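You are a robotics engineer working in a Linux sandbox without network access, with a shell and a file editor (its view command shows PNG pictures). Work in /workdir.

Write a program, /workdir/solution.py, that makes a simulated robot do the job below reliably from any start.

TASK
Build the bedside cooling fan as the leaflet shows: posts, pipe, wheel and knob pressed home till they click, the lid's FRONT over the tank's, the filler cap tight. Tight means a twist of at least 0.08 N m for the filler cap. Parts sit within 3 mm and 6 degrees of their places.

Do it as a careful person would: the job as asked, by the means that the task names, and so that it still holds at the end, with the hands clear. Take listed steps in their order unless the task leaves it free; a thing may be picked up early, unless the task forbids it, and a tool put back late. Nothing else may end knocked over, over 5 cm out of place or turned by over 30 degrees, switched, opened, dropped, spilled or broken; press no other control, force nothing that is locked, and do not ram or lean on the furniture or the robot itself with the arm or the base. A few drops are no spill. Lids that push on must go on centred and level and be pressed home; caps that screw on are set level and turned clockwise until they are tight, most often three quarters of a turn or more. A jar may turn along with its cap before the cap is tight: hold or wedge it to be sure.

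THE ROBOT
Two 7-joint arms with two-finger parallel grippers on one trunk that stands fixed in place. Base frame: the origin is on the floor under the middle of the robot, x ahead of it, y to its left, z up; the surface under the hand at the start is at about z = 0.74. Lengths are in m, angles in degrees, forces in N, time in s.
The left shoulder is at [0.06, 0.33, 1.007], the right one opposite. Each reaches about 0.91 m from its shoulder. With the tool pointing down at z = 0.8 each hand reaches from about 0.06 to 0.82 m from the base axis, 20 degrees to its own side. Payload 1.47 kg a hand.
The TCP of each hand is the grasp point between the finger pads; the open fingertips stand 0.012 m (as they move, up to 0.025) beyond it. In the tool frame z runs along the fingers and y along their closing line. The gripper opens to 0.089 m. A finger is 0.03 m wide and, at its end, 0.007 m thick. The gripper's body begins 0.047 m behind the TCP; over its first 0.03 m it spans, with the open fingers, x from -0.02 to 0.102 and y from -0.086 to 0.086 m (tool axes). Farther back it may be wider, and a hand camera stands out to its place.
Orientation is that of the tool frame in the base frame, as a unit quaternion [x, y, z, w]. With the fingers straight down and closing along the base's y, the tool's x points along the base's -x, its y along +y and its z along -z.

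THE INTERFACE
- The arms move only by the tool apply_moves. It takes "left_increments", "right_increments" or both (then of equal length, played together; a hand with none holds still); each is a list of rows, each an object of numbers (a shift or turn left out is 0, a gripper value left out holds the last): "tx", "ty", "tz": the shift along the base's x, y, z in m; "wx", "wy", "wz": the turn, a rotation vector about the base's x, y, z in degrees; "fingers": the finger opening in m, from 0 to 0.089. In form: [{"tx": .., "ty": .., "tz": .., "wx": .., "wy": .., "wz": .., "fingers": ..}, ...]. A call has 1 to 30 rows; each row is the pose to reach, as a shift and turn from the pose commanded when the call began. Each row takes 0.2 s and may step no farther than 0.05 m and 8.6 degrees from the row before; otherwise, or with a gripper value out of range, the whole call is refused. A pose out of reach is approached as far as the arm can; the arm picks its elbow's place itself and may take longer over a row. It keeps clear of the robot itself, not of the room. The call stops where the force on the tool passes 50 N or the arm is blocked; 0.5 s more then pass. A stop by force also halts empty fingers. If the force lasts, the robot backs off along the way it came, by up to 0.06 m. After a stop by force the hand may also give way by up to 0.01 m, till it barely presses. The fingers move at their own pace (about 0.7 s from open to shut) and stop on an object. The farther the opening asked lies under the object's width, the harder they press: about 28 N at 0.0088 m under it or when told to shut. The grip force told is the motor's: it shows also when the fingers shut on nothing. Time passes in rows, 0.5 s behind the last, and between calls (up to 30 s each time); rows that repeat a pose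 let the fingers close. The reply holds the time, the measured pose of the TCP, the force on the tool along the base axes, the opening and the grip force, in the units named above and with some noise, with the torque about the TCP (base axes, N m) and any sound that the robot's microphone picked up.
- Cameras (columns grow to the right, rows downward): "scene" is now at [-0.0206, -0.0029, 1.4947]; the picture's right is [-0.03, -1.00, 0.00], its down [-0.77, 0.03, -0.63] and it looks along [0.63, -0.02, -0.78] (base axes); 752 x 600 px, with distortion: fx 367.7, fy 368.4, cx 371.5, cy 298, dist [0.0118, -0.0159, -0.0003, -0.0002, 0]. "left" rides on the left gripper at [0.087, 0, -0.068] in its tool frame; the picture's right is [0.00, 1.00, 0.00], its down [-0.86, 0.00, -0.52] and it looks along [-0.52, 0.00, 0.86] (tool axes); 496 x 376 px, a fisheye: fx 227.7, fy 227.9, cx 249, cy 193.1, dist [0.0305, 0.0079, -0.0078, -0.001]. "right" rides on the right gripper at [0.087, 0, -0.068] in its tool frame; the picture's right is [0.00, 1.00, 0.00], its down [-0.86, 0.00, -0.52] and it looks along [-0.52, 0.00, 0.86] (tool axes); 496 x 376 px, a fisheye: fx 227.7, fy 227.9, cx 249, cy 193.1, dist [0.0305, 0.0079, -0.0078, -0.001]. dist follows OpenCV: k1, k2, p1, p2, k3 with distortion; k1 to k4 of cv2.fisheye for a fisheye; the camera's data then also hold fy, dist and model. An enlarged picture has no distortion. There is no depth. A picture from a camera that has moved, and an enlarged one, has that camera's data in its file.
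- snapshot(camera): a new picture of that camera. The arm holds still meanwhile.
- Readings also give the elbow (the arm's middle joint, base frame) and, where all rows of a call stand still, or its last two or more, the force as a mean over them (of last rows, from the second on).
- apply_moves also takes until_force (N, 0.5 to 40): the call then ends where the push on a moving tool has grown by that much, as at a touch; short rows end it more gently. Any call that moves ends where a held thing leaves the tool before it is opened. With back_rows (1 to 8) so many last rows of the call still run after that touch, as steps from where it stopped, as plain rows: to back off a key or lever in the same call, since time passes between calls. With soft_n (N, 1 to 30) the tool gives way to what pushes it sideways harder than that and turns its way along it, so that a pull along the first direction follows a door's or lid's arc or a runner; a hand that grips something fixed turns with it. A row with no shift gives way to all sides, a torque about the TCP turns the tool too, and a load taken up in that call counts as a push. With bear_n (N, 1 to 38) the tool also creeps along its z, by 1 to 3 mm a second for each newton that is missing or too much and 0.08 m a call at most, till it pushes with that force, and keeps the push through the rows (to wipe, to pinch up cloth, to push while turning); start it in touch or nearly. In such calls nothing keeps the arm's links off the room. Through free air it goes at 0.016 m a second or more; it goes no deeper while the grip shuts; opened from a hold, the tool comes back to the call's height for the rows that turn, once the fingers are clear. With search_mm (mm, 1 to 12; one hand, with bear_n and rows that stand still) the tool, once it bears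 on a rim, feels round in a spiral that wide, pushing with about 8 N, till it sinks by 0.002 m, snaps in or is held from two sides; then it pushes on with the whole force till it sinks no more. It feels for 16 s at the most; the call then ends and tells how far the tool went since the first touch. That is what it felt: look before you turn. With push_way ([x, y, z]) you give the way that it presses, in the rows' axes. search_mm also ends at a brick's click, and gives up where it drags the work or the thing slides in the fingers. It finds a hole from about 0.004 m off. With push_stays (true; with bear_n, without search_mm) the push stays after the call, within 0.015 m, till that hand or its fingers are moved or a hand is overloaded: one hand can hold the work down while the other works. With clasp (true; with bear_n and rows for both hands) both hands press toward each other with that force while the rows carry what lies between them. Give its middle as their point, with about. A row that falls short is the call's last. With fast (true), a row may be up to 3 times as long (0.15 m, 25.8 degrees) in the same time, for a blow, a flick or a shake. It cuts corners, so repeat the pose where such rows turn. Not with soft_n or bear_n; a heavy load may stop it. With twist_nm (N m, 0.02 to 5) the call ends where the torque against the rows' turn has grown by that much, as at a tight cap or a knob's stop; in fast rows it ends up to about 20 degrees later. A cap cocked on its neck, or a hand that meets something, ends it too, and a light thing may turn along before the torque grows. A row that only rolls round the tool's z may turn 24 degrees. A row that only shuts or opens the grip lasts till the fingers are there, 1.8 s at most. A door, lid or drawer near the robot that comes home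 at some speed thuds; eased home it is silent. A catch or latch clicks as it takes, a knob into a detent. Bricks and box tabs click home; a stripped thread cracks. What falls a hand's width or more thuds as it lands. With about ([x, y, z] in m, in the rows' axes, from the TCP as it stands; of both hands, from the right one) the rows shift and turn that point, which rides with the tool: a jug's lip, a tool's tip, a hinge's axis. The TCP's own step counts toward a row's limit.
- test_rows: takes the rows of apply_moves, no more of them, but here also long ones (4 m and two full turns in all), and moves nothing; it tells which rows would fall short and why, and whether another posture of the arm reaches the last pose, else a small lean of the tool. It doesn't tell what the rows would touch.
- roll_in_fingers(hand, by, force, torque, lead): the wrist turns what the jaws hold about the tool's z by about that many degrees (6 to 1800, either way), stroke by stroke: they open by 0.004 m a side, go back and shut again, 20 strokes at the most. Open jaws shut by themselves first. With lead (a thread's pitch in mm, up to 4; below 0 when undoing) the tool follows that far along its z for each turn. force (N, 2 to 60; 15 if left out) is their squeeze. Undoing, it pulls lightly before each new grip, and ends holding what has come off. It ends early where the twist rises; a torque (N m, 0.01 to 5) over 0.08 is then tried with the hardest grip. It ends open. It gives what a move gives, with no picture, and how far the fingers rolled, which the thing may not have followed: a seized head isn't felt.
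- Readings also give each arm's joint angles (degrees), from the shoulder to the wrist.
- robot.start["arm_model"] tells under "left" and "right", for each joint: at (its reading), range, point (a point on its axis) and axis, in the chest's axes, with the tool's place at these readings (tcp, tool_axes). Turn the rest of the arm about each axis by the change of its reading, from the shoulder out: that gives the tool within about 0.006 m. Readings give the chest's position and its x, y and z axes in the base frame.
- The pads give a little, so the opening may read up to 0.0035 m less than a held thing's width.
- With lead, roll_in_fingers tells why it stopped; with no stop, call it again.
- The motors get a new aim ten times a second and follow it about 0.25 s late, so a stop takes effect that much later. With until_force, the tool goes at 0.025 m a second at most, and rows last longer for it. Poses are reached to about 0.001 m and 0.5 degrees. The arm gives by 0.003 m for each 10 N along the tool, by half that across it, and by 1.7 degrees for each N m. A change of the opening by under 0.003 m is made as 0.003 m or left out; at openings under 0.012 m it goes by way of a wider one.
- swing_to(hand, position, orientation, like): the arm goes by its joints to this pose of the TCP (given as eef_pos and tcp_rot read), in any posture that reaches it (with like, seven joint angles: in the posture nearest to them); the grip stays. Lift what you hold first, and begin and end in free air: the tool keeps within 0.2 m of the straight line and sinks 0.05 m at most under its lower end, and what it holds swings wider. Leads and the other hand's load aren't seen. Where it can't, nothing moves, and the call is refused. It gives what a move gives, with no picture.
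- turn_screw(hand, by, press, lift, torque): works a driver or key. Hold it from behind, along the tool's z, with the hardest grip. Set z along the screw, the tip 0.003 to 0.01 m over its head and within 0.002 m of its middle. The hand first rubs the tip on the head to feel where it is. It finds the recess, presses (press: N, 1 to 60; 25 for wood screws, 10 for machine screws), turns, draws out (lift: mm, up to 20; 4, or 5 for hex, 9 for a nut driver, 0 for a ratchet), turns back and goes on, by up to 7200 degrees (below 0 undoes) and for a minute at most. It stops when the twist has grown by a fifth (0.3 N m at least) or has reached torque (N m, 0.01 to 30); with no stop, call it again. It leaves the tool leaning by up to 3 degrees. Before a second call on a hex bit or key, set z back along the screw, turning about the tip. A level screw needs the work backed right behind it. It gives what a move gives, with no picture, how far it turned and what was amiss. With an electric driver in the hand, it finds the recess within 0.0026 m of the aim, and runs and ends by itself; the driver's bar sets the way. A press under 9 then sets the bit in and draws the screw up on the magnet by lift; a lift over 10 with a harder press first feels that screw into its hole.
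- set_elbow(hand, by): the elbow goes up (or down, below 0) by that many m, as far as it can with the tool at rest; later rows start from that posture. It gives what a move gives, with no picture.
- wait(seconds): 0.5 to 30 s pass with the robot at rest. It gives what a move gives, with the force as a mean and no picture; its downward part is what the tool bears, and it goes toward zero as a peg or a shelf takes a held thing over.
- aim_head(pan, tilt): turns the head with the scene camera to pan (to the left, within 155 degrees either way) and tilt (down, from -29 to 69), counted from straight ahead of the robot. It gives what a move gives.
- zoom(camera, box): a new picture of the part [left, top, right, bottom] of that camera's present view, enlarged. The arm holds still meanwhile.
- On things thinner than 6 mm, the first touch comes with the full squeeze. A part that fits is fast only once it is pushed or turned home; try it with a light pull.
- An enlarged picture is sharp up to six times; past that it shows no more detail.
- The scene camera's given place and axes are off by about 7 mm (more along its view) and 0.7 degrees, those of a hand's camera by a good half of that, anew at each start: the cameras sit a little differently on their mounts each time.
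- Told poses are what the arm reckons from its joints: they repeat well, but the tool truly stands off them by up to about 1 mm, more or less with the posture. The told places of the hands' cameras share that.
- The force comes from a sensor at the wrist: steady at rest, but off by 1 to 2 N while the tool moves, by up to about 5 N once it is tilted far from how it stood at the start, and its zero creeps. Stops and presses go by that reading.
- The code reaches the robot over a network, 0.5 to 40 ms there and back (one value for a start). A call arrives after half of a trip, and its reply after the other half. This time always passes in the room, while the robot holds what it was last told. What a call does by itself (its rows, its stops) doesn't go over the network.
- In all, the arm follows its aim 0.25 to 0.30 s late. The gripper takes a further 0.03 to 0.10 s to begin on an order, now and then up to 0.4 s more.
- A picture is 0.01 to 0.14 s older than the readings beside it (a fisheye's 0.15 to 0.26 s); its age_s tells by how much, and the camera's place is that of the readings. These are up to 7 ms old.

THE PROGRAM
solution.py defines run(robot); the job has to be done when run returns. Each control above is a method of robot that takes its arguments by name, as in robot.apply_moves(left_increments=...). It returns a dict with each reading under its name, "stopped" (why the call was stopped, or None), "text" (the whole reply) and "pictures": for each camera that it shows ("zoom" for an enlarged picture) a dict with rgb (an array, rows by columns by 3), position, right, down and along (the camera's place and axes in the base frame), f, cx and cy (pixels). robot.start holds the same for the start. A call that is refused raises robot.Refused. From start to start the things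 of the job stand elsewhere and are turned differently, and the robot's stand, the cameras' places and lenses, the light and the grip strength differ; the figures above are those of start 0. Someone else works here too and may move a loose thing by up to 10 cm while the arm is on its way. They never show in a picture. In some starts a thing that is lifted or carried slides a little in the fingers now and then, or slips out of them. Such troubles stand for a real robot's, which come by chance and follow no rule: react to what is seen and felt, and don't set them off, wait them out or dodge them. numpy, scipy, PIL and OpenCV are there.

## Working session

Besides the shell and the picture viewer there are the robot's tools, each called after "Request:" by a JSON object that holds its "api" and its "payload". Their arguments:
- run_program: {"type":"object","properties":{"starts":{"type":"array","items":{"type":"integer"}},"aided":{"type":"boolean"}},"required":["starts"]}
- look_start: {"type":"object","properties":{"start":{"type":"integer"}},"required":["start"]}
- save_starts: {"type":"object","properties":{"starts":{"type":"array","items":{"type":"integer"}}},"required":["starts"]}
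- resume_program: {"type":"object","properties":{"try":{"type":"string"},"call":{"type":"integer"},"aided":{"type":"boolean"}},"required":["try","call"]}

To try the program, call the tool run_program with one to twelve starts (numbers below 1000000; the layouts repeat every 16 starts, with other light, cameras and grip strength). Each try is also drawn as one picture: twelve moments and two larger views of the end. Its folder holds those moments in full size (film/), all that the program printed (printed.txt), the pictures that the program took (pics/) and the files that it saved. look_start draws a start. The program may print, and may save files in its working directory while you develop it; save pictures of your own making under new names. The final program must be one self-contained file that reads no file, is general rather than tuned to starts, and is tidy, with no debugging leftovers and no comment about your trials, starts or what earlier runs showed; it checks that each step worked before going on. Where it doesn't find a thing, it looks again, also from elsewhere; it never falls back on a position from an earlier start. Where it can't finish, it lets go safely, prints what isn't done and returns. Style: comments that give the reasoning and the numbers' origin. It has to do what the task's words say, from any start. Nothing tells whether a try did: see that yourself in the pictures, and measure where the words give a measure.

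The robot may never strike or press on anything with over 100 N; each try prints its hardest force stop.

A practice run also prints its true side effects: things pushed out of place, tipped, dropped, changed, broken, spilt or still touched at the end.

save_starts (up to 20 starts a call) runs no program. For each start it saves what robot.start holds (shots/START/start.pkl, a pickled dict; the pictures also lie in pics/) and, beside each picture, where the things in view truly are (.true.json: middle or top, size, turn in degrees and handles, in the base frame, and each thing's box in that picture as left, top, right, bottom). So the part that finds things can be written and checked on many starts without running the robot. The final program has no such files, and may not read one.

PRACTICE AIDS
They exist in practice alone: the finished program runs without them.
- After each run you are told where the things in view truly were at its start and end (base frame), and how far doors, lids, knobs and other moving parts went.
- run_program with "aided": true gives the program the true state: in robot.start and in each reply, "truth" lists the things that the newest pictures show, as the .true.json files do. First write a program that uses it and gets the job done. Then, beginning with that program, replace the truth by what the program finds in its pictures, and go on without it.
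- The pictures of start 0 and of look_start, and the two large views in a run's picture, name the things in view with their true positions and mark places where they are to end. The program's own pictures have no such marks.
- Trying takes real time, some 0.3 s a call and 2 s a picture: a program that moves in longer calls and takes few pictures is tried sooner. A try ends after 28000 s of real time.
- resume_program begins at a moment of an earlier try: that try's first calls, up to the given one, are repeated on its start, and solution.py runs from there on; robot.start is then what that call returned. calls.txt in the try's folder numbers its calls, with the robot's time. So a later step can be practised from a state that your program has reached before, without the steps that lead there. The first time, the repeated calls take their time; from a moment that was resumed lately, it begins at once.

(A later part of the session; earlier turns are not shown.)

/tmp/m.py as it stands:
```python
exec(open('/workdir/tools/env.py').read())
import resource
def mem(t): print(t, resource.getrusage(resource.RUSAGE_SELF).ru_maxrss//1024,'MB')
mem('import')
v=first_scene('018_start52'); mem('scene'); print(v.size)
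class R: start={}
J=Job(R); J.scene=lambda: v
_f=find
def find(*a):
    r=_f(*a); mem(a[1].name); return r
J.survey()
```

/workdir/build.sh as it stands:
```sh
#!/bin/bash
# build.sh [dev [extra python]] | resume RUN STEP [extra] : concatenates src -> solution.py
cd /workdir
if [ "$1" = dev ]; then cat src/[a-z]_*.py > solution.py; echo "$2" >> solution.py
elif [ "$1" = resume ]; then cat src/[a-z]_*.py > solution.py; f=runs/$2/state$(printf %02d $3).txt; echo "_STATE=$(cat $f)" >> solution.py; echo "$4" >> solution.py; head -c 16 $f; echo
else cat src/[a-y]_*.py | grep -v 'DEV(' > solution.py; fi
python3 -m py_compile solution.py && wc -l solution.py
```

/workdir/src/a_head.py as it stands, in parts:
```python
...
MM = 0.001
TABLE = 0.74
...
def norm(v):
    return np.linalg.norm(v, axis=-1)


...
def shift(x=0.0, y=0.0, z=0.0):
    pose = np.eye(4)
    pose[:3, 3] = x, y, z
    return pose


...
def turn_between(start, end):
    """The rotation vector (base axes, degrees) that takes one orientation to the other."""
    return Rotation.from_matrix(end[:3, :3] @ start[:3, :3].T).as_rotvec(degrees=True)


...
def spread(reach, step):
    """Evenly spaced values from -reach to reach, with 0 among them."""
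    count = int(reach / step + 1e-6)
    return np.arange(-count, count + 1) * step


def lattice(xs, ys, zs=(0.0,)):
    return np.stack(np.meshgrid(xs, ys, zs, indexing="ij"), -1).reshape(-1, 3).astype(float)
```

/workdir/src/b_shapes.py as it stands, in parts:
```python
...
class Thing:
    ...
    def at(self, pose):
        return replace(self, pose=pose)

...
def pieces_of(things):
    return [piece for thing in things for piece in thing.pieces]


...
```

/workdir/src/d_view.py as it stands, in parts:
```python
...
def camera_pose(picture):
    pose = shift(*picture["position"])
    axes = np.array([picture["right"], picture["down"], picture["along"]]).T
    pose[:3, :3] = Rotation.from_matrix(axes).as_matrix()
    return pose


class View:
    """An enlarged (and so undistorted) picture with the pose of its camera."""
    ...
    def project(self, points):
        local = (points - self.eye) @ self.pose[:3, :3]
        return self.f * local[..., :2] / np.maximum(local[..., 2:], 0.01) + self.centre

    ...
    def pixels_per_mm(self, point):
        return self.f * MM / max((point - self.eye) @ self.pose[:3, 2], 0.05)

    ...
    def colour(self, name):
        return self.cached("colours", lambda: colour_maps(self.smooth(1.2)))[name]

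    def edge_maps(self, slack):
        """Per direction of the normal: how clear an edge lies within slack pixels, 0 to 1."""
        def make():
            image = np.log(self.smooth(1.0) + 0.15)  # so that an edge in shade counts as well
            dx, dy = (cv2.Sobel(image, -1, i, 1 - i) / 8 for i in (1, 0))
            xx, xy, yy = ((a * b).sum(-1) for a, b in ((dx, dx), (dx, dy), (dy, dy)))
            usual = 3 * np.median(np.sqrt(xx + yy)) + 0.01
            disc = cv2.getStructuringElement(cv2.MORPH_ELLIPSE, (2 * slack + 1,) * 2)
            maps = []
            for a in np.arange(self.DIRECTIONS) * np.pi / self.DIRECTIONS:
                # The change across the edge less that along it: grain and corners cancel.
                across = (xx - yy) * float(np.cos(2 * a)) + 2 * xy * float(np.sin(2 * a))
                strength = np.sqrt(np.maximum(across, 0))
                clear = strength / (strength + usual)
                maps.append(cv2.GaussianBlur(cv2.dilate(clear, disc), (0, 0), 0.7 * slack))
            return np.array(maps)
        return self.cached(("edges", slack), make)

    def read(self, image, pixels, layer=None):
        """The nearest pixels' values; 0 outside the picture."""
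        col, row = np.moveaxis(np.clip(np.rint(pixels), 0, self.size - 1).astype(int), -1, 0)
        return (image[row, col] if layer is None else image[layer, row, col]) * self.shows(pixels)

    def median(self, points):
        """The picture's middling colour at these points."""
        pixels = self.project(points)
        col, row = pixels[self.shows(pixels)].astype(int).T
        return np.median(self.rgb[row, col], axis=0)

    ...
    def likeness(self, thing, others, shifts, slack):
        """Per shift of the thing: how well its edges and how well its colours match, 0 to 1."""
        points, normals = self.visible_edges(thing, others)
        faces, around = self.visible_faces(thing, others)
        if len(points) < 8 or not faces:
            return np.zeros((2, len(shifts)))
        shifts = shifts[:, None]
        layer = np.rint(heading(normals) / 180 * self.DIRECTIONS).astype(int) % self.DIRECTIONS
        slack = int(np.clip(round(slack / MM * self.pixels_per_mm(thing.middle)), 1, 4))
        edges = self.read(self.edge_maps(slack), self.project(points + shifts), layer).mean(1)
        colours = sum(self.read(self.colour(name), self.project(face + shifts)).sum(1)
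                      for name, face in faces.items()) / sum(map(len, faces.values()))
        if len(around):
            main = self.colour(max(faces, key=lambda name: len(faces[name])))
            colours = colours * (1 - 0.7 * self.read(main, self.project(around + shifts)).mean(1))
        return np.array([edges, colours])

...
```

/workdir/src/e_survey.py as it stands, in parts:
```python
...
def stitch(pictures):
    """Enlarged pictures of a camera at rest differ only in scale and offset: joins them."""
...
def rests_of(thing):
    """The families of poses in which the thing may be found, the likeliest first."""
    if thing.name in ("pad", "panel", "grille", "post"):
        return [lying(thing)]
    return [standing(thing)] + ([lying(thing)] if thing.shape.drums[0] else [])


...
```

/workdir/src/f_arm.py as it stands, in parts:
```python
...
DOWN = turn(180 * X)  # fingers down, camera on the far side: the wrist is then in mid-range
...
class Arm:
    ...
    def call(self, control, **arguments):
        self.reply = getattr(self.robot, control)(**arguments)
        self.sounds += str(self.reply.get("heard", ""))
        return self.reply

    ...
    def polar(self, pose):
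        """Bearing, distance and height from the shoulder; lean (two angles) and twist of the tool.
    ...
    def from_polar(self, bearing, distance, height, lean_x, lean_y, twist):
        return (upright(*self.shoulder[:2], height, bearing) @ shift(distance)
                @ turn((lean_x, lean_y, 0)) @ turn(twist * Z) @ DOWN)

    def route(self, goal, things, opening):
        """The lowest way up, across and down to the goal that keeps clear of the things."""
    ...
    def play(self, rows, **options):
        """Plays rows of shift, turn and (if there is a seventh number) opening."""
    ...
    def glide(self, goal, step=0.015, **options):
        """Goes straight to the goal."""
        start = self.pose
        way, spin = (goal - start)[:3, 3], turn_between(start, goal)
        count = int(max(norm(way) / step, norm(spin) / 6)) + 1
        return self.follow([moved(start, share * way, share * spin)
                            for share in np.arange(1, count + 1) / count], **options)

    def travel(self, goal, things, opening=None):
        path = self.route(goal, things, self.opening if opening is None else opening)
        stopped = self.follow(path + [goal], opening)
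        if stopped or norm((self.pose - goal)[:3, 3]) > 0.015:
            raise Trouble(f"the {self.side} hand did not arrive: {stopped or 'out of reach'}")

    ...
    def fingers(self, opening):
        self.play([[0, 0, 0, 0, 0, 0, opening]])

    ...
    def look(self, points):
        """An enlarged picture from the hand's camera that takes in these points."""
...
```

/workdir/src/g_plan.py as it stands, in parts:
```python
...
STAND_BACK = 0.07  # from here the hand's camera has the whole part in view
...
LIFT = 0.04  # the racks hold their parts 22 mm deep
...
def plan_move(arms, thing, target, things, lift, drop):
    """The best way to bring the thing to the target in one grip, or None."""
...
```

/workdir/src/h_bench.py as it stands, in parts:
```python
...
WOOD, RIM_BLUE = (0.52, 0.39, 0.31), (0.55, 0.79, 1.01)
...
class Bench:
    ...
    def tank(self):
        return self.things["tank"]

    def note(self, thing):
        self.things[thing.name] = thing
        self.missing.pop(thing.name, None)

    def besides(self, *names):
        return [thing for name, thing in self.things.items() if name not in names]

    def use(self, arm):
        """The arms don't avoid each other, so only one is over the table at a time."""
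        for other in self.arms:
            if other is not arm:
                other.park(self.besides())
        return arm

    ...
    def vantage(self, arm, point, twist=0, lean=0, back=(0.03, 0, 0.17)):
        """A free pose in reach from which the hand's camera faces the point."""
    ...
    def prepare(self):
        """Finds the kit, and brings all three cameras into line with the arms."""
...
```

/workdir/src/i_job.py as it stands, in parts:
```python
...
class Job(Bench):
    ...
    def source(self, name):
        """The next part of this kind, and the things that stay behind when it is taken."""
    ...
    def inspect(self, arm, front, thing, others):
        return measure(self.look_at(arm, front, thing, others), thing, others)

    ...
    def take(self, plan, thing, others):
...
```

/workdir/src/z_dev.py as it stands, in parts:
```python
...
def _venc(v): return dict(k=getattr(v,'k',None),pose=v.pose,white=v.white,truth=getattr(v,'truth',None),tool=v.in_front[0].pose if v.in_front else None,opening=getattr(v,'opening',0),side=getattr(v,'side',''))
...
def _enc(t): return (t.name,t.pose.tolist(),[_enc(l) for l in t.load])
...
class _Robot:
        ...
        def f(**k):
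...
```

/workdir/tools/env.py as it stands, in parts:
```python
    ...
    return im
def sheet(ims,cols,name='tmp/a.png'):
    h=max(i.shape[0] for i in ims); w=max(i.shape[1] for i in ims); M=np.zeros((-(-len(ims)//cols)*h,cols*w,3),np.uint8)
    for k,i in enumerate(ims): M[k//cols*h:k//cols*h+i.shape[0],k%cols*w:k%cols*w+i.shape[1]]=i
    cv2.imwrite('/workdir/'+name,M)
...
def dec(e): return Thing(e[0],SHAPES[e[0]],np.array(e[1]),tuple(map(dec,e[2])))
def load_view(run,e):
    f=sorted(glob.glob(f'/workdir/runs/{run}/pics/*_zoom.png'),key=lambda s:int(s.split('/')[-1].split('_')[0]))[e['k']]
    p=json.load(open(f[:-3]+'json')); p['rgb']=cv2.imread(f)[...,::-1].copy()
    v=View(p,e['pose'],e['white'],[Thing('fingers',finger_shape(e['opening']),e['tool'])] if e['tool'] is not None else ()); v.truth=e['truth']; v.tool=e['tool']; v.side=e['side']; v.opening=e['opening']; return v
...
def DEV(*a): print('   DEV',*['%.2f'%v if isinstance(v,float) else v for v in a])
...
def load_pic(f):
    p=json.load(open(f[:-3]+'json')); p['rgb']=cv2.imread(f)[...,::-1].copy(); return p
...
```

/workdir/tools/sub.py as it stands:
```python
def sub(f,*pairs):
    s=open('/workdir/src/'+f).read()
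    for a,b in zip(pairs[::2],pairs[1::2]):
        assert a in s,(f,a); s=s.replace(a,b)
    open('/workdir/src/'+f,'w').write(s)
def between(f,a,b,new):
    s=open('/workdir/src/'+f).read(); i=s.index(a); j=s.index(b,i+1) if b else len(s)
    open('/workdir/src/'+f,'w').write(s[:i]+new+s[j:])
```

```bash
cd /workdir && cat > /tmp/e.py <<'EOF'
import sys; sys.path.insert(0,'tools')
from sub import *
sub('d_view.py',
'''how clear an edge lies within slack pixels, 0 to 1."""''','''how clear an edge lies within slack pixels, 0 to 255."""''',
'''                clear = strength / (strength + usual)
''','''                clear = (255 * strength / (strength + usual)).astype(np.uint8)
''',
'''        shifts = shifts[:, None]
        layer =''','''        layer =''',
'''        edges = self.read(self.edge_maps(slack), self.project(points + shifts), layer).mean(1)
        colours = sum(self.read(self.colour(name), self.project(face + shifts)).sum(1)
                      for name, face in faces.items()) / sum(map(len, faces.values()))
''','''        edges = self.total(self.edge_maps(slack), points, shifts, layer) / (255 * len(points))
        colours = (sum(self.total(self.colour(name), face, shifts) for name, face in faces.items())
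                   / sum(map(len, faces.values())))
''',
'''self.read(main, self.project(around + shifts)).mean(1))''','''self.total(main, around, shifts) / len(around))''',
'''    def median(self, points):''','''    def total(self, image, points, shifts, layer=None):
        """Per shift of the points: the sum of the values there. In batches, to spare memory."""
        return np.hstack([self.read(image, self.project(points + batch[:, None]), layer).sum(1)
                          for batch in np.array_split(shifts, len(shifts) // 100 + 1)])

    def median(self, points):''')
EOF
python3 /tmp/e.py && time python3 /tmp/m.py | tail -2
cat > dev/drops.py <<'EOF'

# ---- dataset of dropped parts ----
def _run(robot):
    job=Job(robot); job.prepare()
    seed=int(robot.start['pictures']['scene']['rgb'].sum()); rng=np.random.default_rng(seed)
    out=open('drops.pkl','wb')
    names=['pad','post','panel','grille','lid']+list(rng.permutation(['basket','float','knob','cap','wheel']))+[rng.choice(['motor','pump'])]
    for name in map(str,names):
      try:
        DEV('=== STEP',name)
        if name in ('pad','post','panel','grille'):
            rack=job.things[('panel' if name=='grille' else name)+' rack']
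        thing,others=job.source(name)
        plan=plan_move(job.arms,thing,thing.pose,others,LIFT,0); arm=job.use(plan.arm)
        old=thing; thing=job.inspect(arm,plan.source@plan.grip@shift(z=-STAND_BACK-0.06*(name=='lid')),thing,others)
        if name in job.things: job.note(thing)
        else: others[-1]=others[-1].at(shift(*(thing.middle-old.middle)[:2])@others[-1].pose)
        job.take(plan_move([arm],thing,thing.pose,others,LIFT,0),thing,others)
        arm.glide(shift(z=LIFT)@arm.pose,0.01)
        foot=TABLE+(0.1 if name in('basket','float','pump','motor') else 0.18)
        p=arm.polar(arm.pose); p[:2]=arm.polar(shift(*job.tank.middle)@DOWN)[:2]; p[1]=min(p[1],0.6); p[2]+=foot-(arm.pose@arm.held.pose)[2,3]; p[5]+=rng.uniform(-40,40)
        path=arm.route(arm.from_polar(*p),job.besides(),arm.opening)
        d=np.cumsum(norm(np.diff([arm.pose[:3,3]]+[q[:3,3] for q in path],axis=0)))
        k=min(np.searchsorted(d,rng.uniform(0.04,min(0.36,0.9*d[-1]))),27); path=(path+path[-1:]*2)[:k+3]; s=arm.pose; held,arm.held=arm.held,None
        arm.play([[*(q-s)[:3,3],*turn_between(s,q)]+([min(arm.opening+0.02,0.089)] if i>=k else []) for i,q in enumerate(path)])
        lost=held.at(path[k]@held.pose)
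        arm.glide(arm.pose@shift(z=-0.03)); arm.call('wait',seconds=2)
        scene=job.scene(); k0=_S['zooms']-3
        truth=robot.snapshot(camera='scene').get('truth') or []
        cand=[t for t in truth if t['name'].endswith(name) and not any(norm(np.array(t['centre'])-q.middle)<0.025 and t['tilt']<6 for q in pieces_of(job.besides()) if q.name==name)]
        if cand: spot=np.array(cand[0]['centre'])
        else:
            l,pose=max((find(scene,lost,job.besides(),r,job.table) for r in rests_of(lost)),key=lambda f:f[0]); spot=lost.at(pose).middle
        DEV('dropped',name,lost.middle/MM,'->',spot/MM,cand[:1])
        views=[]; rec=dict(name=name,lost=_enc(lost),source=thing.pose,others=[_enc(o) for o in job.besides()],k0=k0,sc=job.scene_correction,true=cand[:1],spot=spot,table=job.table.sides)
        try:
            arm=job.use(job.arms[int(spot[1]<0)]); r=lost.shape.radius
            for twist in(-90,0,90):
                arm.travel(job.vantage(arm,spot,twist,0,(0,0,0.08+r)),job.besides(),0.089)
                views.append(_venc(arm.look(spot+lattice((-1,1),(-1,1))*(r+0.02))))
        except Trouble: pass
        _pickle.dump(dict(rec,views=views),out); out.flush()
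      except Exception as e:
        DEV(_tb.format_exc()[-500:])
        try:
            for arm in job.arms:
                if not arm.parked: arm.held=None; arm.fingers(0.07); arm.glide(arm.pose@shift(z=-0.05))
        except Exception: pass
EOF
./build.sh dev "$(cat dev/drops.py)"
```

```text
pipe 340 MB
pipe 340 MB
1981 solution.py
real	0m31.441s
user	0m32.574s
sys	0m0.333s
```

Request:
{"api": "run_program", "payload": {"starts": [17,18,20,21,23,24,25,28], "aided": true}}

```text
start 17: the program ran to its end; ended at 611 s after 343 calls; force stops 0; side effects: dc filler on the floor; picture: runs/019_start17/film.png
truly, at the start (base frame, m): fan tank middle [0.648, 0.081, 0.771], turned -100.0 degrees; pump basket middle [0.416, 0.129, 0.758], turned -170.0 degrees; water pump middle [0.508, 0.062, 0.771], turned -163.0 degrees; level float middle [0.459, -0.007, 0.751], turned -164.0 degrees; fan motor middle [0.493, -0.273, 0.767], turned 73.0 degrees; straw pad middle [0.625, 0.537, 0.815], turned -27.0 degrees; straw pad middle [0.604, 0.496, 0.815], turned -27.0 degrees; straw pad middle [0.583, 0.455, 0.815], turned -27.0 degrees; louvred side panel middle [0.572, 0.38, 0.805], turned 2.0 degrees; louvred side panel middle [0.574, 0.338, 0.805], turned 2.0 degrees; louvred side panel middle [0.575, 0.304, 0.805], turned 2.0 degrees; front grille middle [0.577, 0.266, 0.805], turned 2.0 degrees; fan lid middle [0.648, -0.247, 0.762], turned -78.0 degrees; sprinkler pipe middle [0.503, 0.169, 0.75], turned -64.0 degrees; blower wheel middle [0.663, -0.076, 0.771], turned 17.0 degrees; corner post middle [0.456, 0.481, 0.817], turned -99.0 degrees
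truly, at the end (base frame, m): fan tank middle [0.648, 0.081, 0.771], turned -100.0 degrees; pump basket middle [0.396, 0.14, 0.758], turned -50.0 degrees; water pump middle [0.46, 0.053, 0.754], turned 100.0 degrees; level float middle [0.512, 0.011, 0.751], turned -172.0 degrees; fan motor middle [0.493, -0.273, 0.767], turned 73.0 degrees; straw pad middle [0.817, 0.526, 0.747], turned -93.0 degrees; straw pad middle [0.604, 0.496, 0.815], turned -27.0 degrees; straw pad middle [0.583, 0.455, 0.815], turned -27.0 degrees; louvred side panel middle [0.583, 0.351, 0.804], turned 2.0 degrees; louvred side panel middle [0.574, 0.336, 0.805], turned 2.0 degrees; louvred side panel middle [0.575, 0.304, 0.805], turned 2.0 degrees; front grille middle [0.535, 0.114, 0.773], turned -26.0 degrees; fan lid middle [0.637, -0.147, 0.792], turned -78.0 degrees; sprinkler pipe middle [0.484, 0.158, 0.75], turned -149.0 degrees; blower wheel middle [0.666, -0.037, 0.771], turned 18.0 degrees; corner post middle [0.45, 0.437, 0.817], turned -98.0 degrees

start 18: the program ran to its end; ended at 626 s after 347 calls; force stops 0; side effects: dc wheel on the floor; dc knob on the floor; picture: runs/019_start18/film.png
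truly, at the start (base frame, m): fan tank middle [0.703, 0.095, 0.771], turned -83.0 degrees; pump basket middle [0.503, -0.078, 0.758], turned 56.0 degrees; water pump middle [0.558, 0.046, 0.771], turned 14.0 degrees; level float middle [0.527, 0.152, 0.751], turned 14.0 degrees; fan motor middle [0.569, -0.061, 0.767], turned 169.0 degrees; straw pad middle [0.735, 0.501, 0.815], turned -29.0 degrees; straw pad middle [0.712, 0.461, 0.815], turned -29.0 degrees; straw pad middle [0.69, 0.421, 0.815], turned -29.0 degrees; louvred side panel middle [0.682, 0.339, 0.805], turned -2.0 degrees; louvred side panel middle [0.681, 0.297, 0.805], turned -2.0 degrees; louvred side panel middle [0.68, 0.263, 0.805], turned -2.0 degrees; front grille middle [0.679, 0.225, 0.805], turned -2.0 degrees; fan lid middle [0.633, -0.267, 0.762], turned -88.0 degrees; sprinkler pipe middle [0.523, 0.242, 0.791], turned -76.0 degrees; blower wheel middle [0.72, -0.092, 0.771], turned 56.0 degrees; corner post middle [0.474, 0.436, 0.817], turned -76.0 degrees
truly, at the end (base frame, m): fan tank middle [0.703, 0.095, 0.771], turned -83.0 degrees; pump basket middle [0.593, -0.001, 0.758], turned -171.0 degrees; water pump middle [0.553, 0.156, 0.754], turned -158.0 degrees; level float middle [0.444, 0.161, 0.751], turned 76.0 degrees; fan motor middle [0.569, -0.061, 0.767], turned 168.0 degrees; straw pad middle [0.737, 0.5, 0.815], turned -29.0 degrees; straw pad middle [0.712, 0.461, 0.815], turned -29.0 degrees; straw pad middle [0.69, 0.421, 0.815], turned -29.0 degrees; louvred side panel middle [0.685, 0.341, 0.805], turned -2.0 degrees; louvred side panel middle [0.681, 0.297, 0.805], turned -2.0 degrees; louvred side panel middle [0.68, 0.263, 0.805], turned -2.0 degrees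; front grille middle [0.685, 0.219, 0.805], turned -2.0 degrees; fan lid middle [0.579, -0.131, 0.789], turned -44.0 degrees; sprinkler pipe middle [0.523, 0.242, 0.791], turned -76.0 degrees; blower wheel middle [0.151, -0.606, 0.029], turned 7.0 degrees; corner post middle [0.474, 0.436, 0.817], turned -76.0 degrees

start 20: the program ran to its end; ended at 681 s after 367 calls; force stops 0; side effects: none; picture: runs/019_start20/film.png
truly, at the start (base frame, m): fan tank middle [0.685, 0.059, 0.771], turned -110.0 degrees; pump basket middle [0.436, 0.098, 0.758], turned -65.0 degrees; water pump middle [0.51, -0.424, 0.771], turned -81.0 degrees; level float middle [0.486, -0.12, 0.751], turned 86.0 degrees; fan motor middle [0.576, -0.098, 0.767], turned 7.0 degrees; straw pad middle [0.751, 0.474, 0.815], turned 16.0 degrees; straw pad middle [0.764, 0.43, 0.815], turned 16.0 degrees; straw pad middle [0.777, 0.386, 0.815], turned 16.0 degrees; louvred side panel middle [0.703, 0.318, 0.805], turned -3.0 degrees; louvred side panel middle [0.701, 0.276, 0.805], turned -3.0 degrees; louvred side panel middle [0.699, 0.242, 0.805], turned -3.0 degrees; front grille middle [0.697, 0.204, 0.805], turned -3.0 degrees; fan lid middle [0.714, -0.24, 0.762], turned -86.0 degrees; sprinkler pipe middle [0.521, 0.087, 0.75], turned -56.0 degrees; blower wheel middle [0.714, -0.098, 0.771], turned -92.0 degrees; corner post middle [0.537, 0.428, 0.817], turned -107.0 degrees
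truly, at the end (base frame, m): fan tank middle [0.685, 0.059, 0.771], turned -110.0 degrees; pump basket middle [0.572, 0.068, 0.758], turned -34.0 degrees; water pump middle [0.539, -0.345, 0.754], turned -27.0 degrees; level float middle [0.558, 0.04, 0.751], turned 139.0 degrees; fan motor middle [0.576, -0.098, 0.767], turned 7.0 degrees; straw pad middle [0.751, 0.474, 0.815], turned 16.0 degrees; straw pad middle [0.764, 0.43, 0.815], turned 16.0 degrees; straw pad middle [0.899, 0.269, 0.747], turned 90.0 degrees; louvred side panel middle [0.697, 0.209, 0.804], turned -2.0 degrees; louvred side panel middle [0.7, 0.272, 0.805], turned -2.0 degrees; louvred side panel middle [0.699, 0.24, 0.805], turned -2.0 degrees; front grille middle [0.697, 0.195, 0.805], turned -2.0 degrees; fan lid middle [0.71, -0.239, 0.762], turned -87.0 degrees; sprinkler pipe middle [0.518, 0.085, 0.75], turned -135.0 degrees; blower wheel middle [0.821, -0.191, 0.777], turned -103.0 degrees; corner post middle [0.538, 0.428, 0.817], turned -107.0 degrees

start 21: the program ran to its end; ended at 597 s after 329 calls; force stops 0; side effects: none; picture: runs/019_start21/film.png
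truly, at the start (base frame, m): fan tank middle [0.575, -0.065, 0.771], turned -90.0 degrees; pump basket middle [0.436, 0.003, 0.758], turned 4.0 degrees; water pump middle [0.472, -0.234, 0.771], turned 106.0 degrees; level float middle [0.425, -0.125, 0.751], turned 17.0 degrees; fan motor middle [0.756, -0.135, 0.767], turned 8.0 degrees; straw pad middle [0.556, 0.385, 0.815], turned 10.0 degrees; straw pad middle [0.564, 0.34, 0.815], turned 10.0 degrees; straw pad middle [0.571, 0.294, 0.815], turned 10.0 degrees; louvred side panel middle [0.628, 0.196, 0.805], turned -29.0 degrees; louvred side panel middle [0.607, 0.159, 0.805], turned -29.0 degrees; louvred side panel middle [0.591, 0.129, 0.805], turned -29.0 degrees; front grille middle [0.573, 0.096, 0.805], turned -29.0 degrees; fan lid middle [0.644, -0.381, 0.762], turned -115.0 degrees; sprinkler pipe middle [0.427, 0.076, 0.75], turned -93.0 degrees; blower wheel middle [0.687, -0.211, 0.771], turned -75.0 degrees; corner post middle [0.436, 0.367, 0.817], turned -84.0 degrees
truly, at the end (base frame, m): fan tank middle [0.575, -0.065, 0.771], turned -90.0 degrees; pump basket middle [0.414, 0.001, 0.758], turned 170.0 degrees; water pump middle [0.493, -0.219, 0.754], turned 113.0 degrees; level float middle [0.554, -0.066, 0.784], turned 180.0 degrees; fan motor middle [0.758, -0.134, 0.767], turned 7.0 degrees; straw pad middle [0.556, 0.385, 0.815], turned 10.0 degrees; straw pad middle [0.564, 0.34, 0.815], turned 10.0 degrees; straw pad middle [0.568, 0.294, 0.815], turned 9.0 degrees; louvred side panel middle [0.61, 0.084, 0.804], turned -29.0 degrees; louvred side panel middle [0.607, 0.159, 0.805], turned -29.0 degrees; louvred side panel middle [0.591, 0.129, 0.805], turned -29.0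 degrees; front grille middle [0.57, 0.091, 0.805], turned -29.0 degrees; fan lid middle [0.611, -0.233, 0.796], turned -86.0 degrees; sprinkler pipe middle [0.413, 0.072, 0.75], turned -174.0 degrees; blower wheel middle [0.71, -0.144, 0.771], turned -101.0 degrees; corner post middle [0.436, 0.367, 0.817], turned -84.0 degrees

start 23: the program ran to its end; ended at 684 s after 382 calls; force stops 0; side effects: none; picture: runs/019_start23/film.png
truly, at the start (base frame, m): fan tank middle [0.64, -0.015, 0.771], turned -81.0 degrees; pump basket middle [0.501, 0.024, 0.758], turned 166.0 degrees; water pump middle [0.467, -0.087, 0.771], turned -151.0 degrees; level float middle [0.536, -0.524, 0.751], turned 33.0 degrees; fan motor middle [0.581, -0.156, 0.767], turned -66.0 degrees; straw pad middle [0.598, 0.467, 0.815], turned -14.0 degrees; straw pad middle [0.587, 0.422, 0.815], turned -14.0 degrees; straw pad middle [0.576, 0.378, 0.815], turned -14.0 degrees; louvred side panel middle [0.661, 0.282, 0.805], turned -3.0 degrees; louvred side panel middle [0.658, 0.239, 0.805], turned -3.0 degrees; louvred side panel middle [0.657, 0.206, 0.805], turned -3.0 degrees; front grille middle [0.655, 0.168, 0.805], turned -3.0 degrees; fan lid middle [0.72, -0.341, 0.762], turned -93.0 degrees; sprinkler pipe middle [0.449, 0.172, 0.752], turned -43.0 degrees; blower wheel middle [0.67, -0.173, 0.771], turned -148.0 degrees; corner post middle [0.436, 0.384, 0.817], turned -91.0 degrees
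truly, at the end (base frame, m): fan tank middle [0.64, -0.015, 0.771], turned -81.0 degrees; pump basket middle [0.444, -0.009, 0.758], turned -33.0 degrees; water pump middle [0.549, -0.058, 0.771], turned -162.0 degrees; level float middle [0.607, -0.361, 0.751], turned 68.0 degrees; fan motor middle [0.581, -0.156, 0.767], turned -66.0 degrees; straw pad middle [0.544, 0.241, 0.747], turned -3.0 degrees; straw pad middle [0.587, 0.422, 0.815], turned -14.0 degrees; straw pad middle [0.577, 0.382, 0.815], turned -14.0 degrees; louvred side panel middle [0.59, 0.08, 0.78], turned -76.0 degrees; louvred side panel middle [0.658, 0.238, 0.805], turned 0.0 degrees; louvred side panel middle [0.658, 0.206, 0.805], turned 0.0 degrees; front grille middle [0.659, 0.169, 0.805], turned 0.0 degrees; fan lid middle [0.72, -0.342, 0.762], turned -94.0 degrees; sprinkler pipe middle [0.452, 0.183, 0.752], turned -23.0 degrees; blower wheel middle [0.662, -0.153, 0.771], turned -153.0 degrees; corner post middle [0.436, 0.384, 0.817], turned -91.0 degrees

start 24: the program ran to its end; ended at 621 s after 357 calls; force stops 0; side effects: none; picture: runs/019_start24/film.png
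truly, at the start (base frame, m): fan tank middle [0.702, -0.01, 0.771], turned -97.0 degrees; pump basket middle [0.541, -0.177, 0.758], turned 5.0 degrees; water pump middle [0.607, -0.447, 0.771], turned -93.0 degrees; level float middle [0.469, -0.507, 0.751], turned -120.0 degrees; fan motor middle [0.533, -0.109, 0.767], turned -169.0 degrees; straw pad middle [0.663, 0.429, 0.815], turned 17.0 degrees; straw pad middle [0.677, 0.385, 0.815], turned 17.0 degrees; straw pad middle [0.69, 0.341, 0.815], turned 17.0 degrees; louvred side panel middle [0.657, 0.262, 0.805], turned 9.0 degrees; louvred side panel middle [0.664, 0.22, 0.805], turned 9.0 degrees; louvred side panel middle [0.669, 0.187, 0.805], turned 9.0 degrees; front grille middle [0.674, 0.15, 0.805], turned 9.0 degrees; fan lid middle [0.626, -0.323, 0.762], turned -85.0 degrees; sprinkler pipe middle [0.544, 0.087, 0.75], turned -52.0 degrees; blower wheel middle [0.709, -0.155, 0.771], turned -85.0 degrees; corner post middle [0.529, 0.389, 0.817], turned -101.0 degrees
truly, at the end (base frame, m): fan tank middle [0.702, -0.01, 0.771], turned -97.0 degrees; pump basket middle [0.579, -0.03, 0.757], turned 20.0 degrees; water pump middle [0.64, -0.473, 0.771], turned -96.0 degrees; level float middle [0.472, -0.507, 0.751], turned -133.0 degrees; fan motor middle [0.533, -0.109, 0.767], turned -169.0 degrees; straw pad middle [0.663, 0.429, 0.815], turned 17.0 degrees; straw pad middle [0.677, 0.385, 0.815], turned 17.0 degrees; straw pad middle [0.808, 0.116, 0.768], turned 98.0 degrees; louvred side panel middle [0.657, 0.265, 0.805], turned 8.0 degrees; louvred side panel middle [0.664, 0.221, 0.805], turned 8.0 degrees; louvred side panel middle [0.668, 0.189, 0.805], turned 8.0 degrees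; front grille middle [0.676, 0.152, 0.805], turned 8.0 degrees; fan lid middle [0.689, -0.311, 0.762], turned -85.0 degrees; sprinkler pipe middle [0.544, 0.087, 0.75], turned -52.0 degrees; blower wheel middle [0.622, -0.072, 0.811], turned -87.0 degrees; corner post middle [0.529, 0.389, 0.817], turned -100.0 degrees

start 25: the program ran to its end; ended at 604 s after 333 calls; force stops 0; side effects: none; picture: runs/019_start25/film.png
truly, at the start (base frame, m): fan tank middle [0.654, 0.01, 0.771], turned -82.0 degrees; pump basket middle [0.417, -0.113, 0.758], turned 128.0 degrees; water pump middle [0.478, -0.092, 0.771], turned 170.0 degrees; level float middle [0.425, -0.224, 0.751], turned 151.0 degrees; fan motor middle [0.423, -0.007, 0.767], turned 0.0 degrees; straw pad middle [0.723, 0.453, 0.815], turned -31.0 degrees; straw pad middle [0.699, 0.413, 0.815], turned -31.0 degrees; straw pad middle [0.675, 0.374, 0.815], turned -31.0 degrees; louvred side panel middle [0.671, 0.256, 0.805], turned -5.0 degrees; louvred side panel middle [0.667, 0.214, 0.805], turned -5.0 degrees; louvred side panel middle [0.665, 0.181, 0.805], turned -5.0 degrees; front grille middle [0.661, 0.143, 0.805], turned -5.0 degrees; fan lid middle [0.61, -0.355, 0.762], turned -88.0 degrees; sprinkler pipe middle [0.435, 0.069, 0.75], turned 146.0 degrees; blower wheel middle [0.57, -0.143, 0.771], turned 160.0 degrees; corner post middle [0.522, 0.391, 0.817], turned -94.0 degrees
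truly, at the end (base frame, m): fan tank middle [0.654, 0.01, 0.771], turned -82.0 degrees; pump basket middle [0.183, 0.05, 0.063], turned -20.0 degrees; water pump middle [0.505, -0.088, 0.754], turned 129.0 degrees; level float middle [0.182, -0.035, 0.059], turned -103.0 degrees; fan motor middle [0.423, -0.007, 0.767], turned 0.0 degrees; straw pad middle [0.667, 0.162, 0.872], turned -11.0 degrees; straw pad middle [0.699, 0.413, 0.815], turned -31.0 degrees; straw pad middle [0.675, 0.374, 0.815], turned -31.0 degrees; louvred side panel middle [0.692, -0.16, 0.742], turned 84.0 degrees; louvred side panel middle [0.667, 0.213, 0.805], turned -5.0 degrees; louvred side panel middle [0.665, 0.18, 0.805], turned -5.0 degrees; front grille middle [0.66, 0.137, 0.805], turned -5.0 degrees; fan lid middle [0.614, -0.36, 0.762], turned -90.0 degrees; sprinkler pipe middle [0.412, 0.047, 0.75], turned -36.0 degrees; blower wheel middle [0.67, -0.251, 0.769], turned 90.0 degrees; corner post middle [0.522, 0.391, 0.817], turned -94.0 degrees

start 28: the program ran to its end; ended at 664 s after 367 calls; force stops 0; side effects: none; picture: runs/019_start28/film.png
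truly, at the start (base frame, m): fan tank middle [0.594, 0.104, 0.771], turned -104.0 degrees; pump basket middle [0.445, -0.081, 0.758], turned -180.0 degrees; water pump middle [0.511, -0.162, 0.771], turned 30.0 degrees; level float middle [0.526, -0.458, 0.751], turned 109.0 degrees; fan motor middle [0.41, 0.227, 0.767], turned 40.0 degrees; straw pad middle [0.631, 0.53, 0.815], turned 6.0 degrees; straw pad middle [0.636, 0.485, 0.815], turned 6.0 degrees; straw pad middle [0.64, 0.439, 0.815], turned 6.0 degrees; louvred side panel middle [0.672, 0.359, 0.805], turned 8.0 degrees; louvred side panel middle [0.678, 0.317, 0.805], turned 8.0 degrees; louvred side panel middle [0.682, 0.283, 0.805], turned 8.0 degrees; front grille middle [0.687, 0.246, 0.805], turned 8.0 degrees; fan lid middle [0.638, -0.252, 0.762], turned -92.0 degrees; sprinkler pipe middle [0.516, 0.264, 0.791], turned -90.0 degrees; blower wheel middle [0.647, -0.081, 0.771], turned -90.0 degrees; corner post middle [0.516, 0.464, 0.817], turned -90.0 degrees
truly, at the end (base frame, m): fan tank middle [0.594, 0.104, 0.771], turned -104.0 degrees; pump basket middle [0.549, 0.0, 0.758], turned -165.0 degrees; water pump middle [0.511, -0.162, 0.771], turned 30.0 degrees; level float middle [0.608, -0.296, 0.765], turned -125.0 degrees; fan motor middle [0.58, 0.159, 0.79], turned 76.0 degrees; straw pad middle [0.631, 0.53, 0.815], turned 6.0 degrees; straw pad middle [0.636, 0.485, 0.815], turned 6.0 degrees; straw pad middle [0.66, 0.319, 0.815], turned 8.0 degrees; louvred side panel middle [0.674, 0.346, 0.805], turned 8.0 degrees; louvred side panel middle [0.679, 0.308, 0.805], turned 8.0 degrees; louvred side panel middle [0.684, 0.272, 0.805], turned 8.0 degrees; front grille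 middle [0.691, 0.237, 0.805], turned 8.0 degrees; fan lid middle [0.635, -0.255, 0.762], turned -92.0 degrees; sprinkler pipe middle [0.515, 0.264, 0.791], turned -90.0 degrees; blower wheel middle [0.786, -0.24, 0.771], turned -43.0 degrees; corner post middle [0.516, 0.464, 0.817], turned -90.0 degrees
```

```bash
cd /workdir && cat >> tools/env.py <<'EOF'
def load_drops(pattern='019_*'):
    out=[]
    for d in sorted(glob.glob('/workdir/runs/'+pattern)):
        f=open(d+'/drops.pkl','rb')
        while True:
            try: r=pickle.load(f)
            except EOFError: break
            r['run']=d.split('/')[-1]; r['tag']=r['run'][-2:]+r['name']; out.append(r)
    return out
def drop_scene(r):
    fs=sorted(glob.glob(f'/workdir/runs/{r["run"]}/pics/*_zoom.png'),key=lambda s:int(s.split('/')[-1].split('_')[0]))[r['k0']:r['k0']+3]
    p=stitch([load_pic(f) for f in fs]); v=View(p,r['sc']@camera_pose(p),1)
    v.white=v.median(lattice(0.65 + spread(0.2, 0.02), spread(0.5, 0.02), [TABLE])) / WOOD; return v
EOF
cat > /tmp/t.py <<'EOF'
exec(open('/workdir/tools/env.py').read())
D=load_drops(); print(len(D))
for names,fn in((('pad','post','panel','grille','lid'),'tmp/a.png'),(('basket','float','knob','cap','wheel','pump','motor'),'tmp/b.png')):
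    ims=[]
    for n in names:
        print(n,[(r['tag'][:2],round((dec(r['lost']).pose[2,3]-TABLE)*1e3),r['true'][0]['tilt'] if r['true'] else None,len(r['views'])) for r in D if r['name']==n])
        for r in D:
            if r['name']==n and r['views']:
                v=load_view(r['run'],r['views'][min(1,len(r['views'])-1)]); im=cv2.resize(np.ascontiguousarray(v.rgb[...,::-1]),(200,200),interpolation=cv2.INTER_AREA); cv2.putText(im,r['tag'],(3,13),0,0.45,(0,255,255),1); ims.append(im)
    sheet(ims,8,fn)
EOF
python3 /tmp/t.py; grep -h -A12 Traceback runs/019_*/log.txt | grep Error | sort | uniq -c; grep -h "Error\|TROUBLE" runs/019_*/log.txt | cut -c1-120 | sed -E 's/^ *[0-9.]+ c[0-9]+//' | sort | uniq -c
```

```text
79
pad [('17', 180, 90, 3), ('18', 126, 0, 3), ('20', 180, 90, 3), ('21', 126, 0, 3), ('23', 180, 90, 3), ('24', 180, 90, 3), ('25', 180, 90, 3), ('28', 180, 0, 3)]
post [('17', 127, None, 3), ('18', 128, None, 3), ('20', 180, None, 3), ('21', 180, None, 3), ('23', 180, None, 3), ('24', 127, None, 3), ('25', 180, None, 3), ('28', 180, None, 3)]
panel [('17', 180, 5, 3), ('18', 99, 5, 3), ('20', 180, 14, 3), ('21', 180, 14, 3), ('23', 180, 91, 3), ('24', 127, 5, 3), ('25', 180, 90, 3)]
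grille [('17', 180, 98, 3), ('18', 180, 5, 3), ('23', 180, 5, 3), ('24', 127, 5, 3), ('28', 99, 0, 3)]
lid [('17', 180, 22, 3), ('18', 180, 19, 3), ('20', 124, 0, 3), ('21', 180, 17, 3), ('23', 96, 0, 3), ('25', 180, 0, 3), ('28', 180, 0, 3)]
basket [('17', 100, 180, 3), ('20', 100, 0, 3), ('21', 100, 180, 3), ('23', 100, 0, 3), ('24', 100, 90, 3), ('25', 100, 90, 0), ('28', 100, 0, 3)]
float [('17', 100, 0, 3), ('18', 100, 0, 3), ('20', 100, 0, 3), ('21', 100, 90, 3), ('23', 100, 0, 3), ('24', 100, 0, 3), ('25', 100, 90, 0), ('28', 100, 90, 3)]
knob [('18', 152, None, 3), ('20', 180, None, 3), ('21', 180, None, 3), ('23', 180, None, 3), ('24', 180, None, 3), ('25', 180, None, 3), ('28', 180, None, 3)]
cap [('17', 180, None, 3), ('18', 180, None, 3), ('20', 180, None, 3), ('21', 180, None, 3), ('23', 180, None, 3), ('24', 152, None, 3), ('25', 124, None, 3), ('28', 180, None, 3)]
wheel [('18', 180, 90, 0), ('20', 180, 107, 3), ('23', 152, 0, 3), ('24', 180, 0, 3), ('25', 152, 90, 3), ('28', 180, 0, 3)]
pump [('17', 100, 90, 3), ('18', 100, 90, 3), ('20', 100, 90, 3), ('21', 100, 90, 3), ('23', 100, 0, 3), ('24', 100, 0, 3), ('25', 100, 90, 3)]
motor [('28', 100, 90, 3)]
      5  !!! TROUBLE it is not where it should be
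      1  !!! TROUBLE the fingers met something on their way
      3  !!! TROUBLE the fingers missed it
      1  !!! TROUBLE the left hand has nowhere to look from
      2  !!! TROUBLE the right hand has nowhere to look from
```

View /workdir/tmp/a.png

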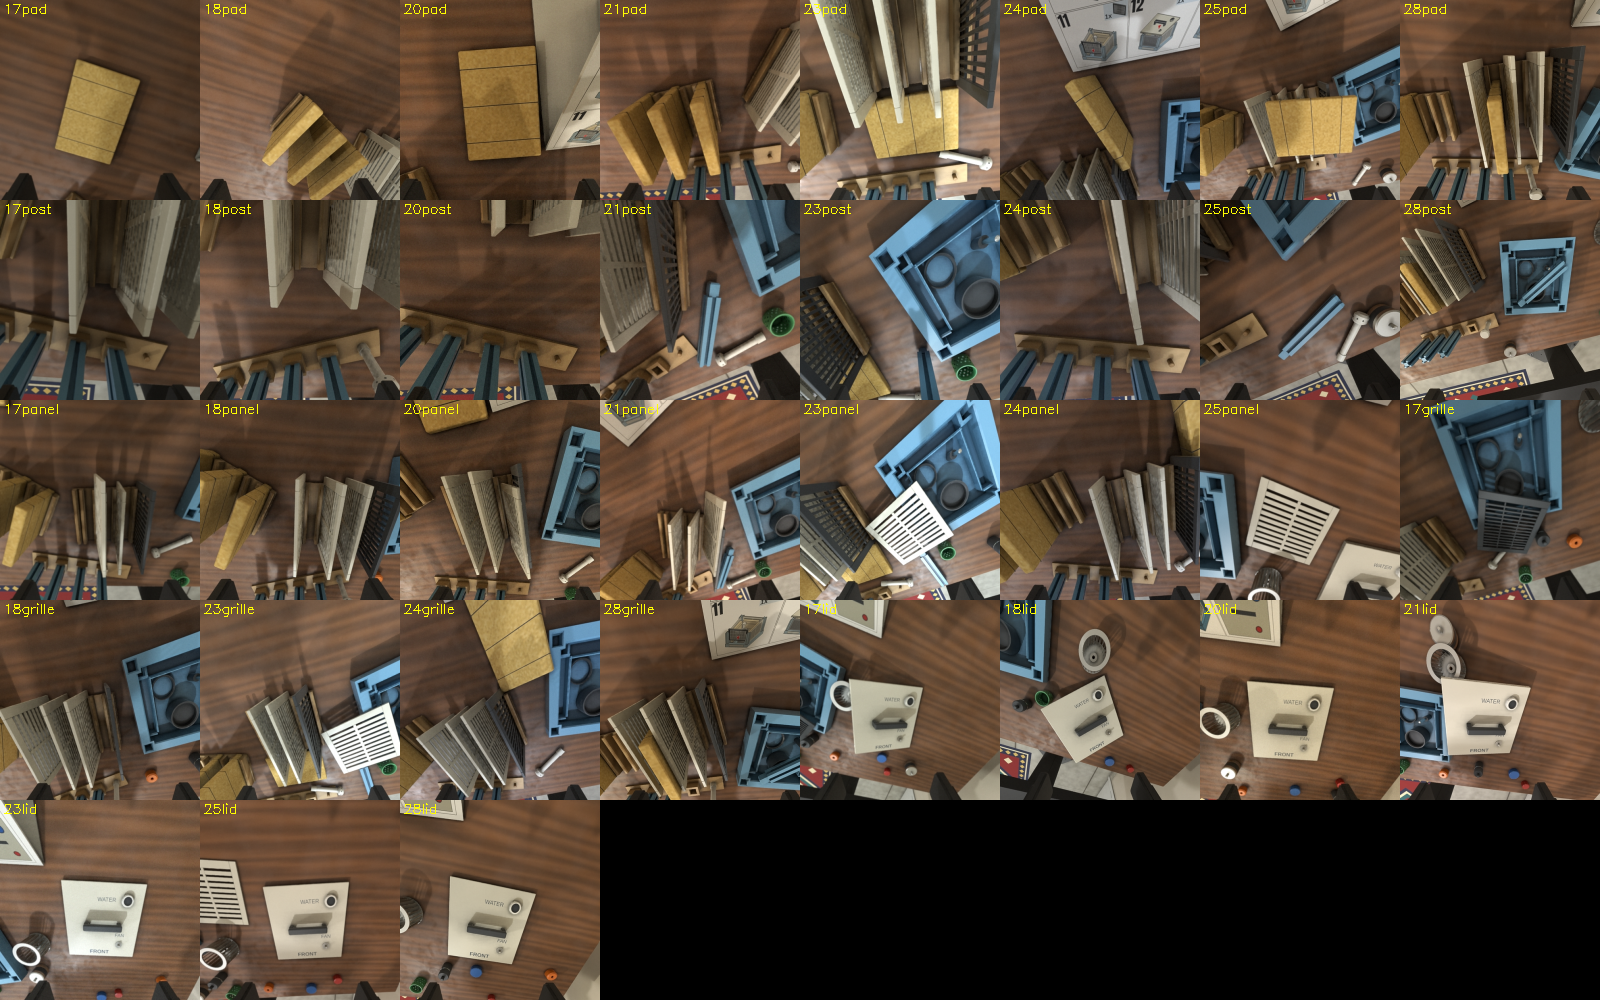

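View /workdir/tmp/b.png

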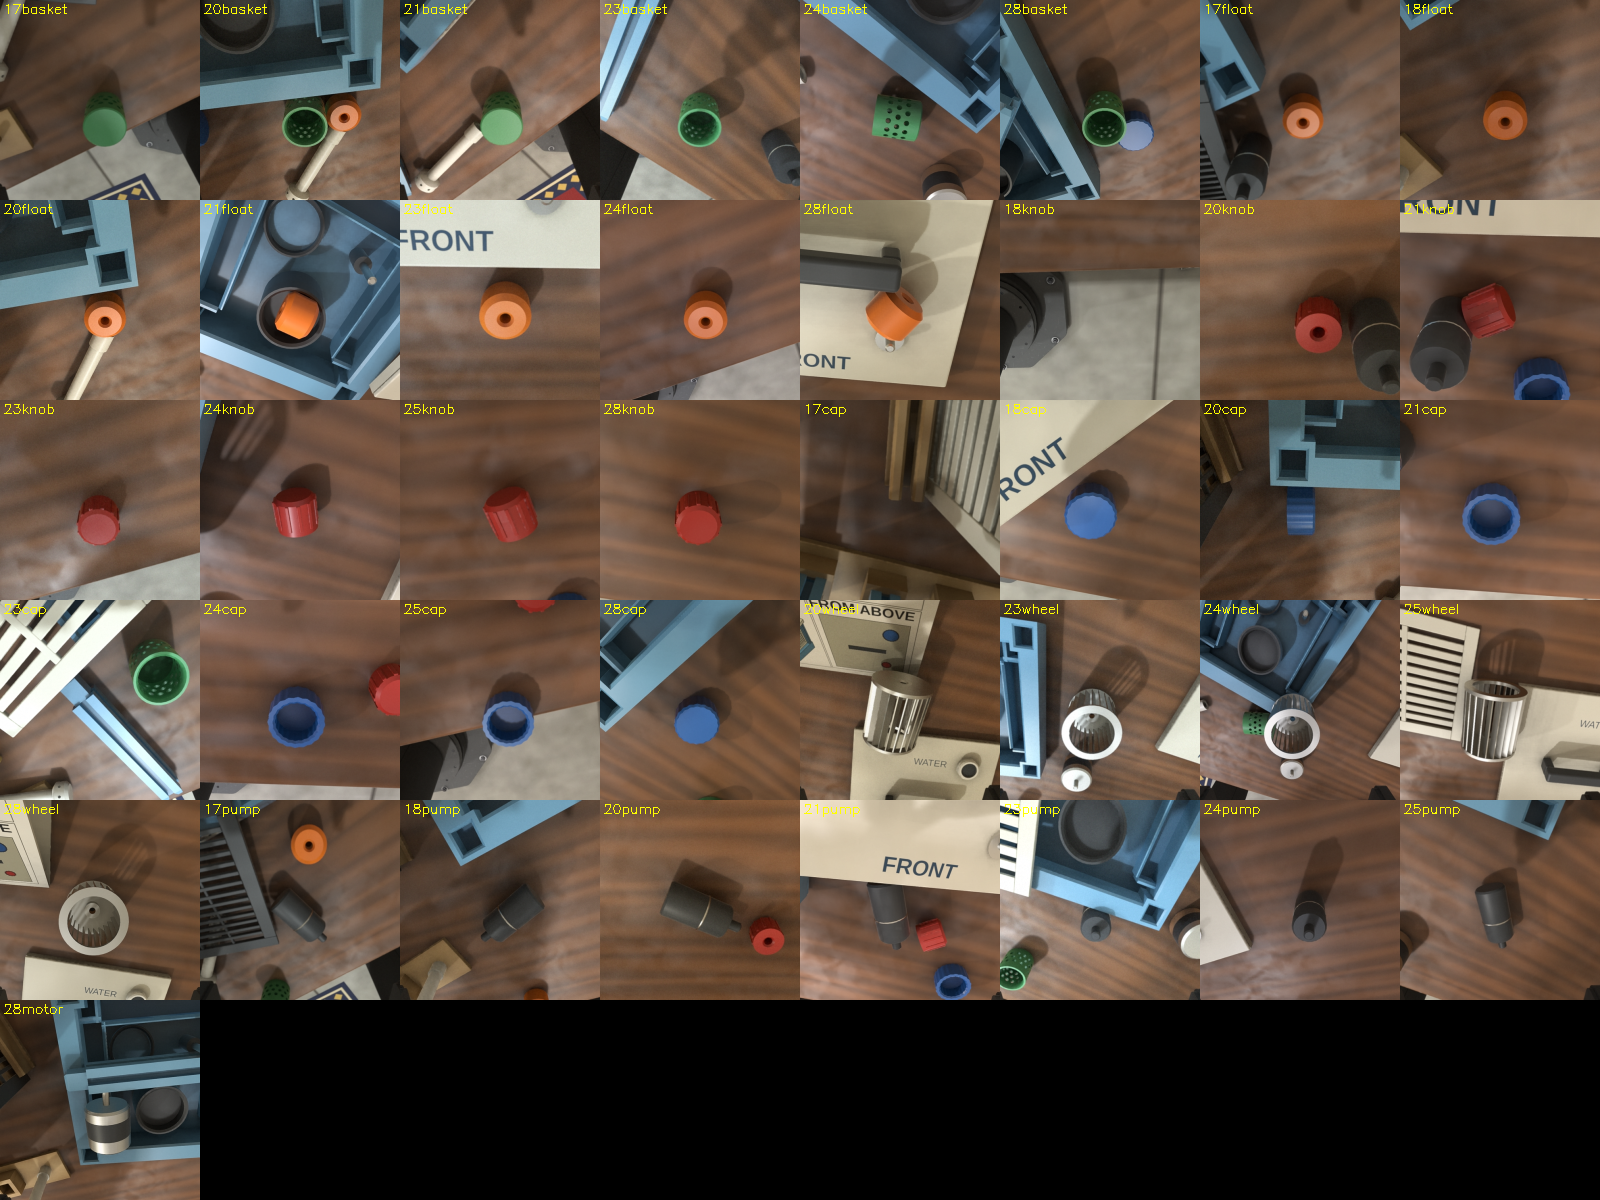

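```bash
cd /workdir
cat > /tmp/t.py <<'EOF'
exec(open('/workdir/tools/env.py').read())
D={r['tag']:r for r in load_drops()}
ims=[]
for tag,k,c in(('20knob',1,.4),('21cap',1,.45),('18cap',1,.45),('28float',0,.5),('28float',2,.5),('20wheel',1,.6),('28wheel',1,.5),('24basket',0,.5),('24basket',2,.5),('28motor',0,.6)):
    r=D[tag]; v=load_view(r['run'],r['views'][k]); p=v.project(r['spot']).astype(int); h=int(248*c); p=np.clip(p,h,496-h)
    im=cv2.resize(np.ascontiguousarray(v.rgb[p[1]-h:p[1]+h,p[0]-h:p[0]+h,::-1]),(250,250),interpolation=cv2.INTER_CUBIC); cv2.putText(im,tag+' %.2f'%(v.pixels_per_mm(r['spot'])*125/h),(3,13),0,0.45,(0,255,255),1); ims.append(im)
sheet(ims,5)
EOF
python3 /tmp/t.py
```

```text
(no output)
```

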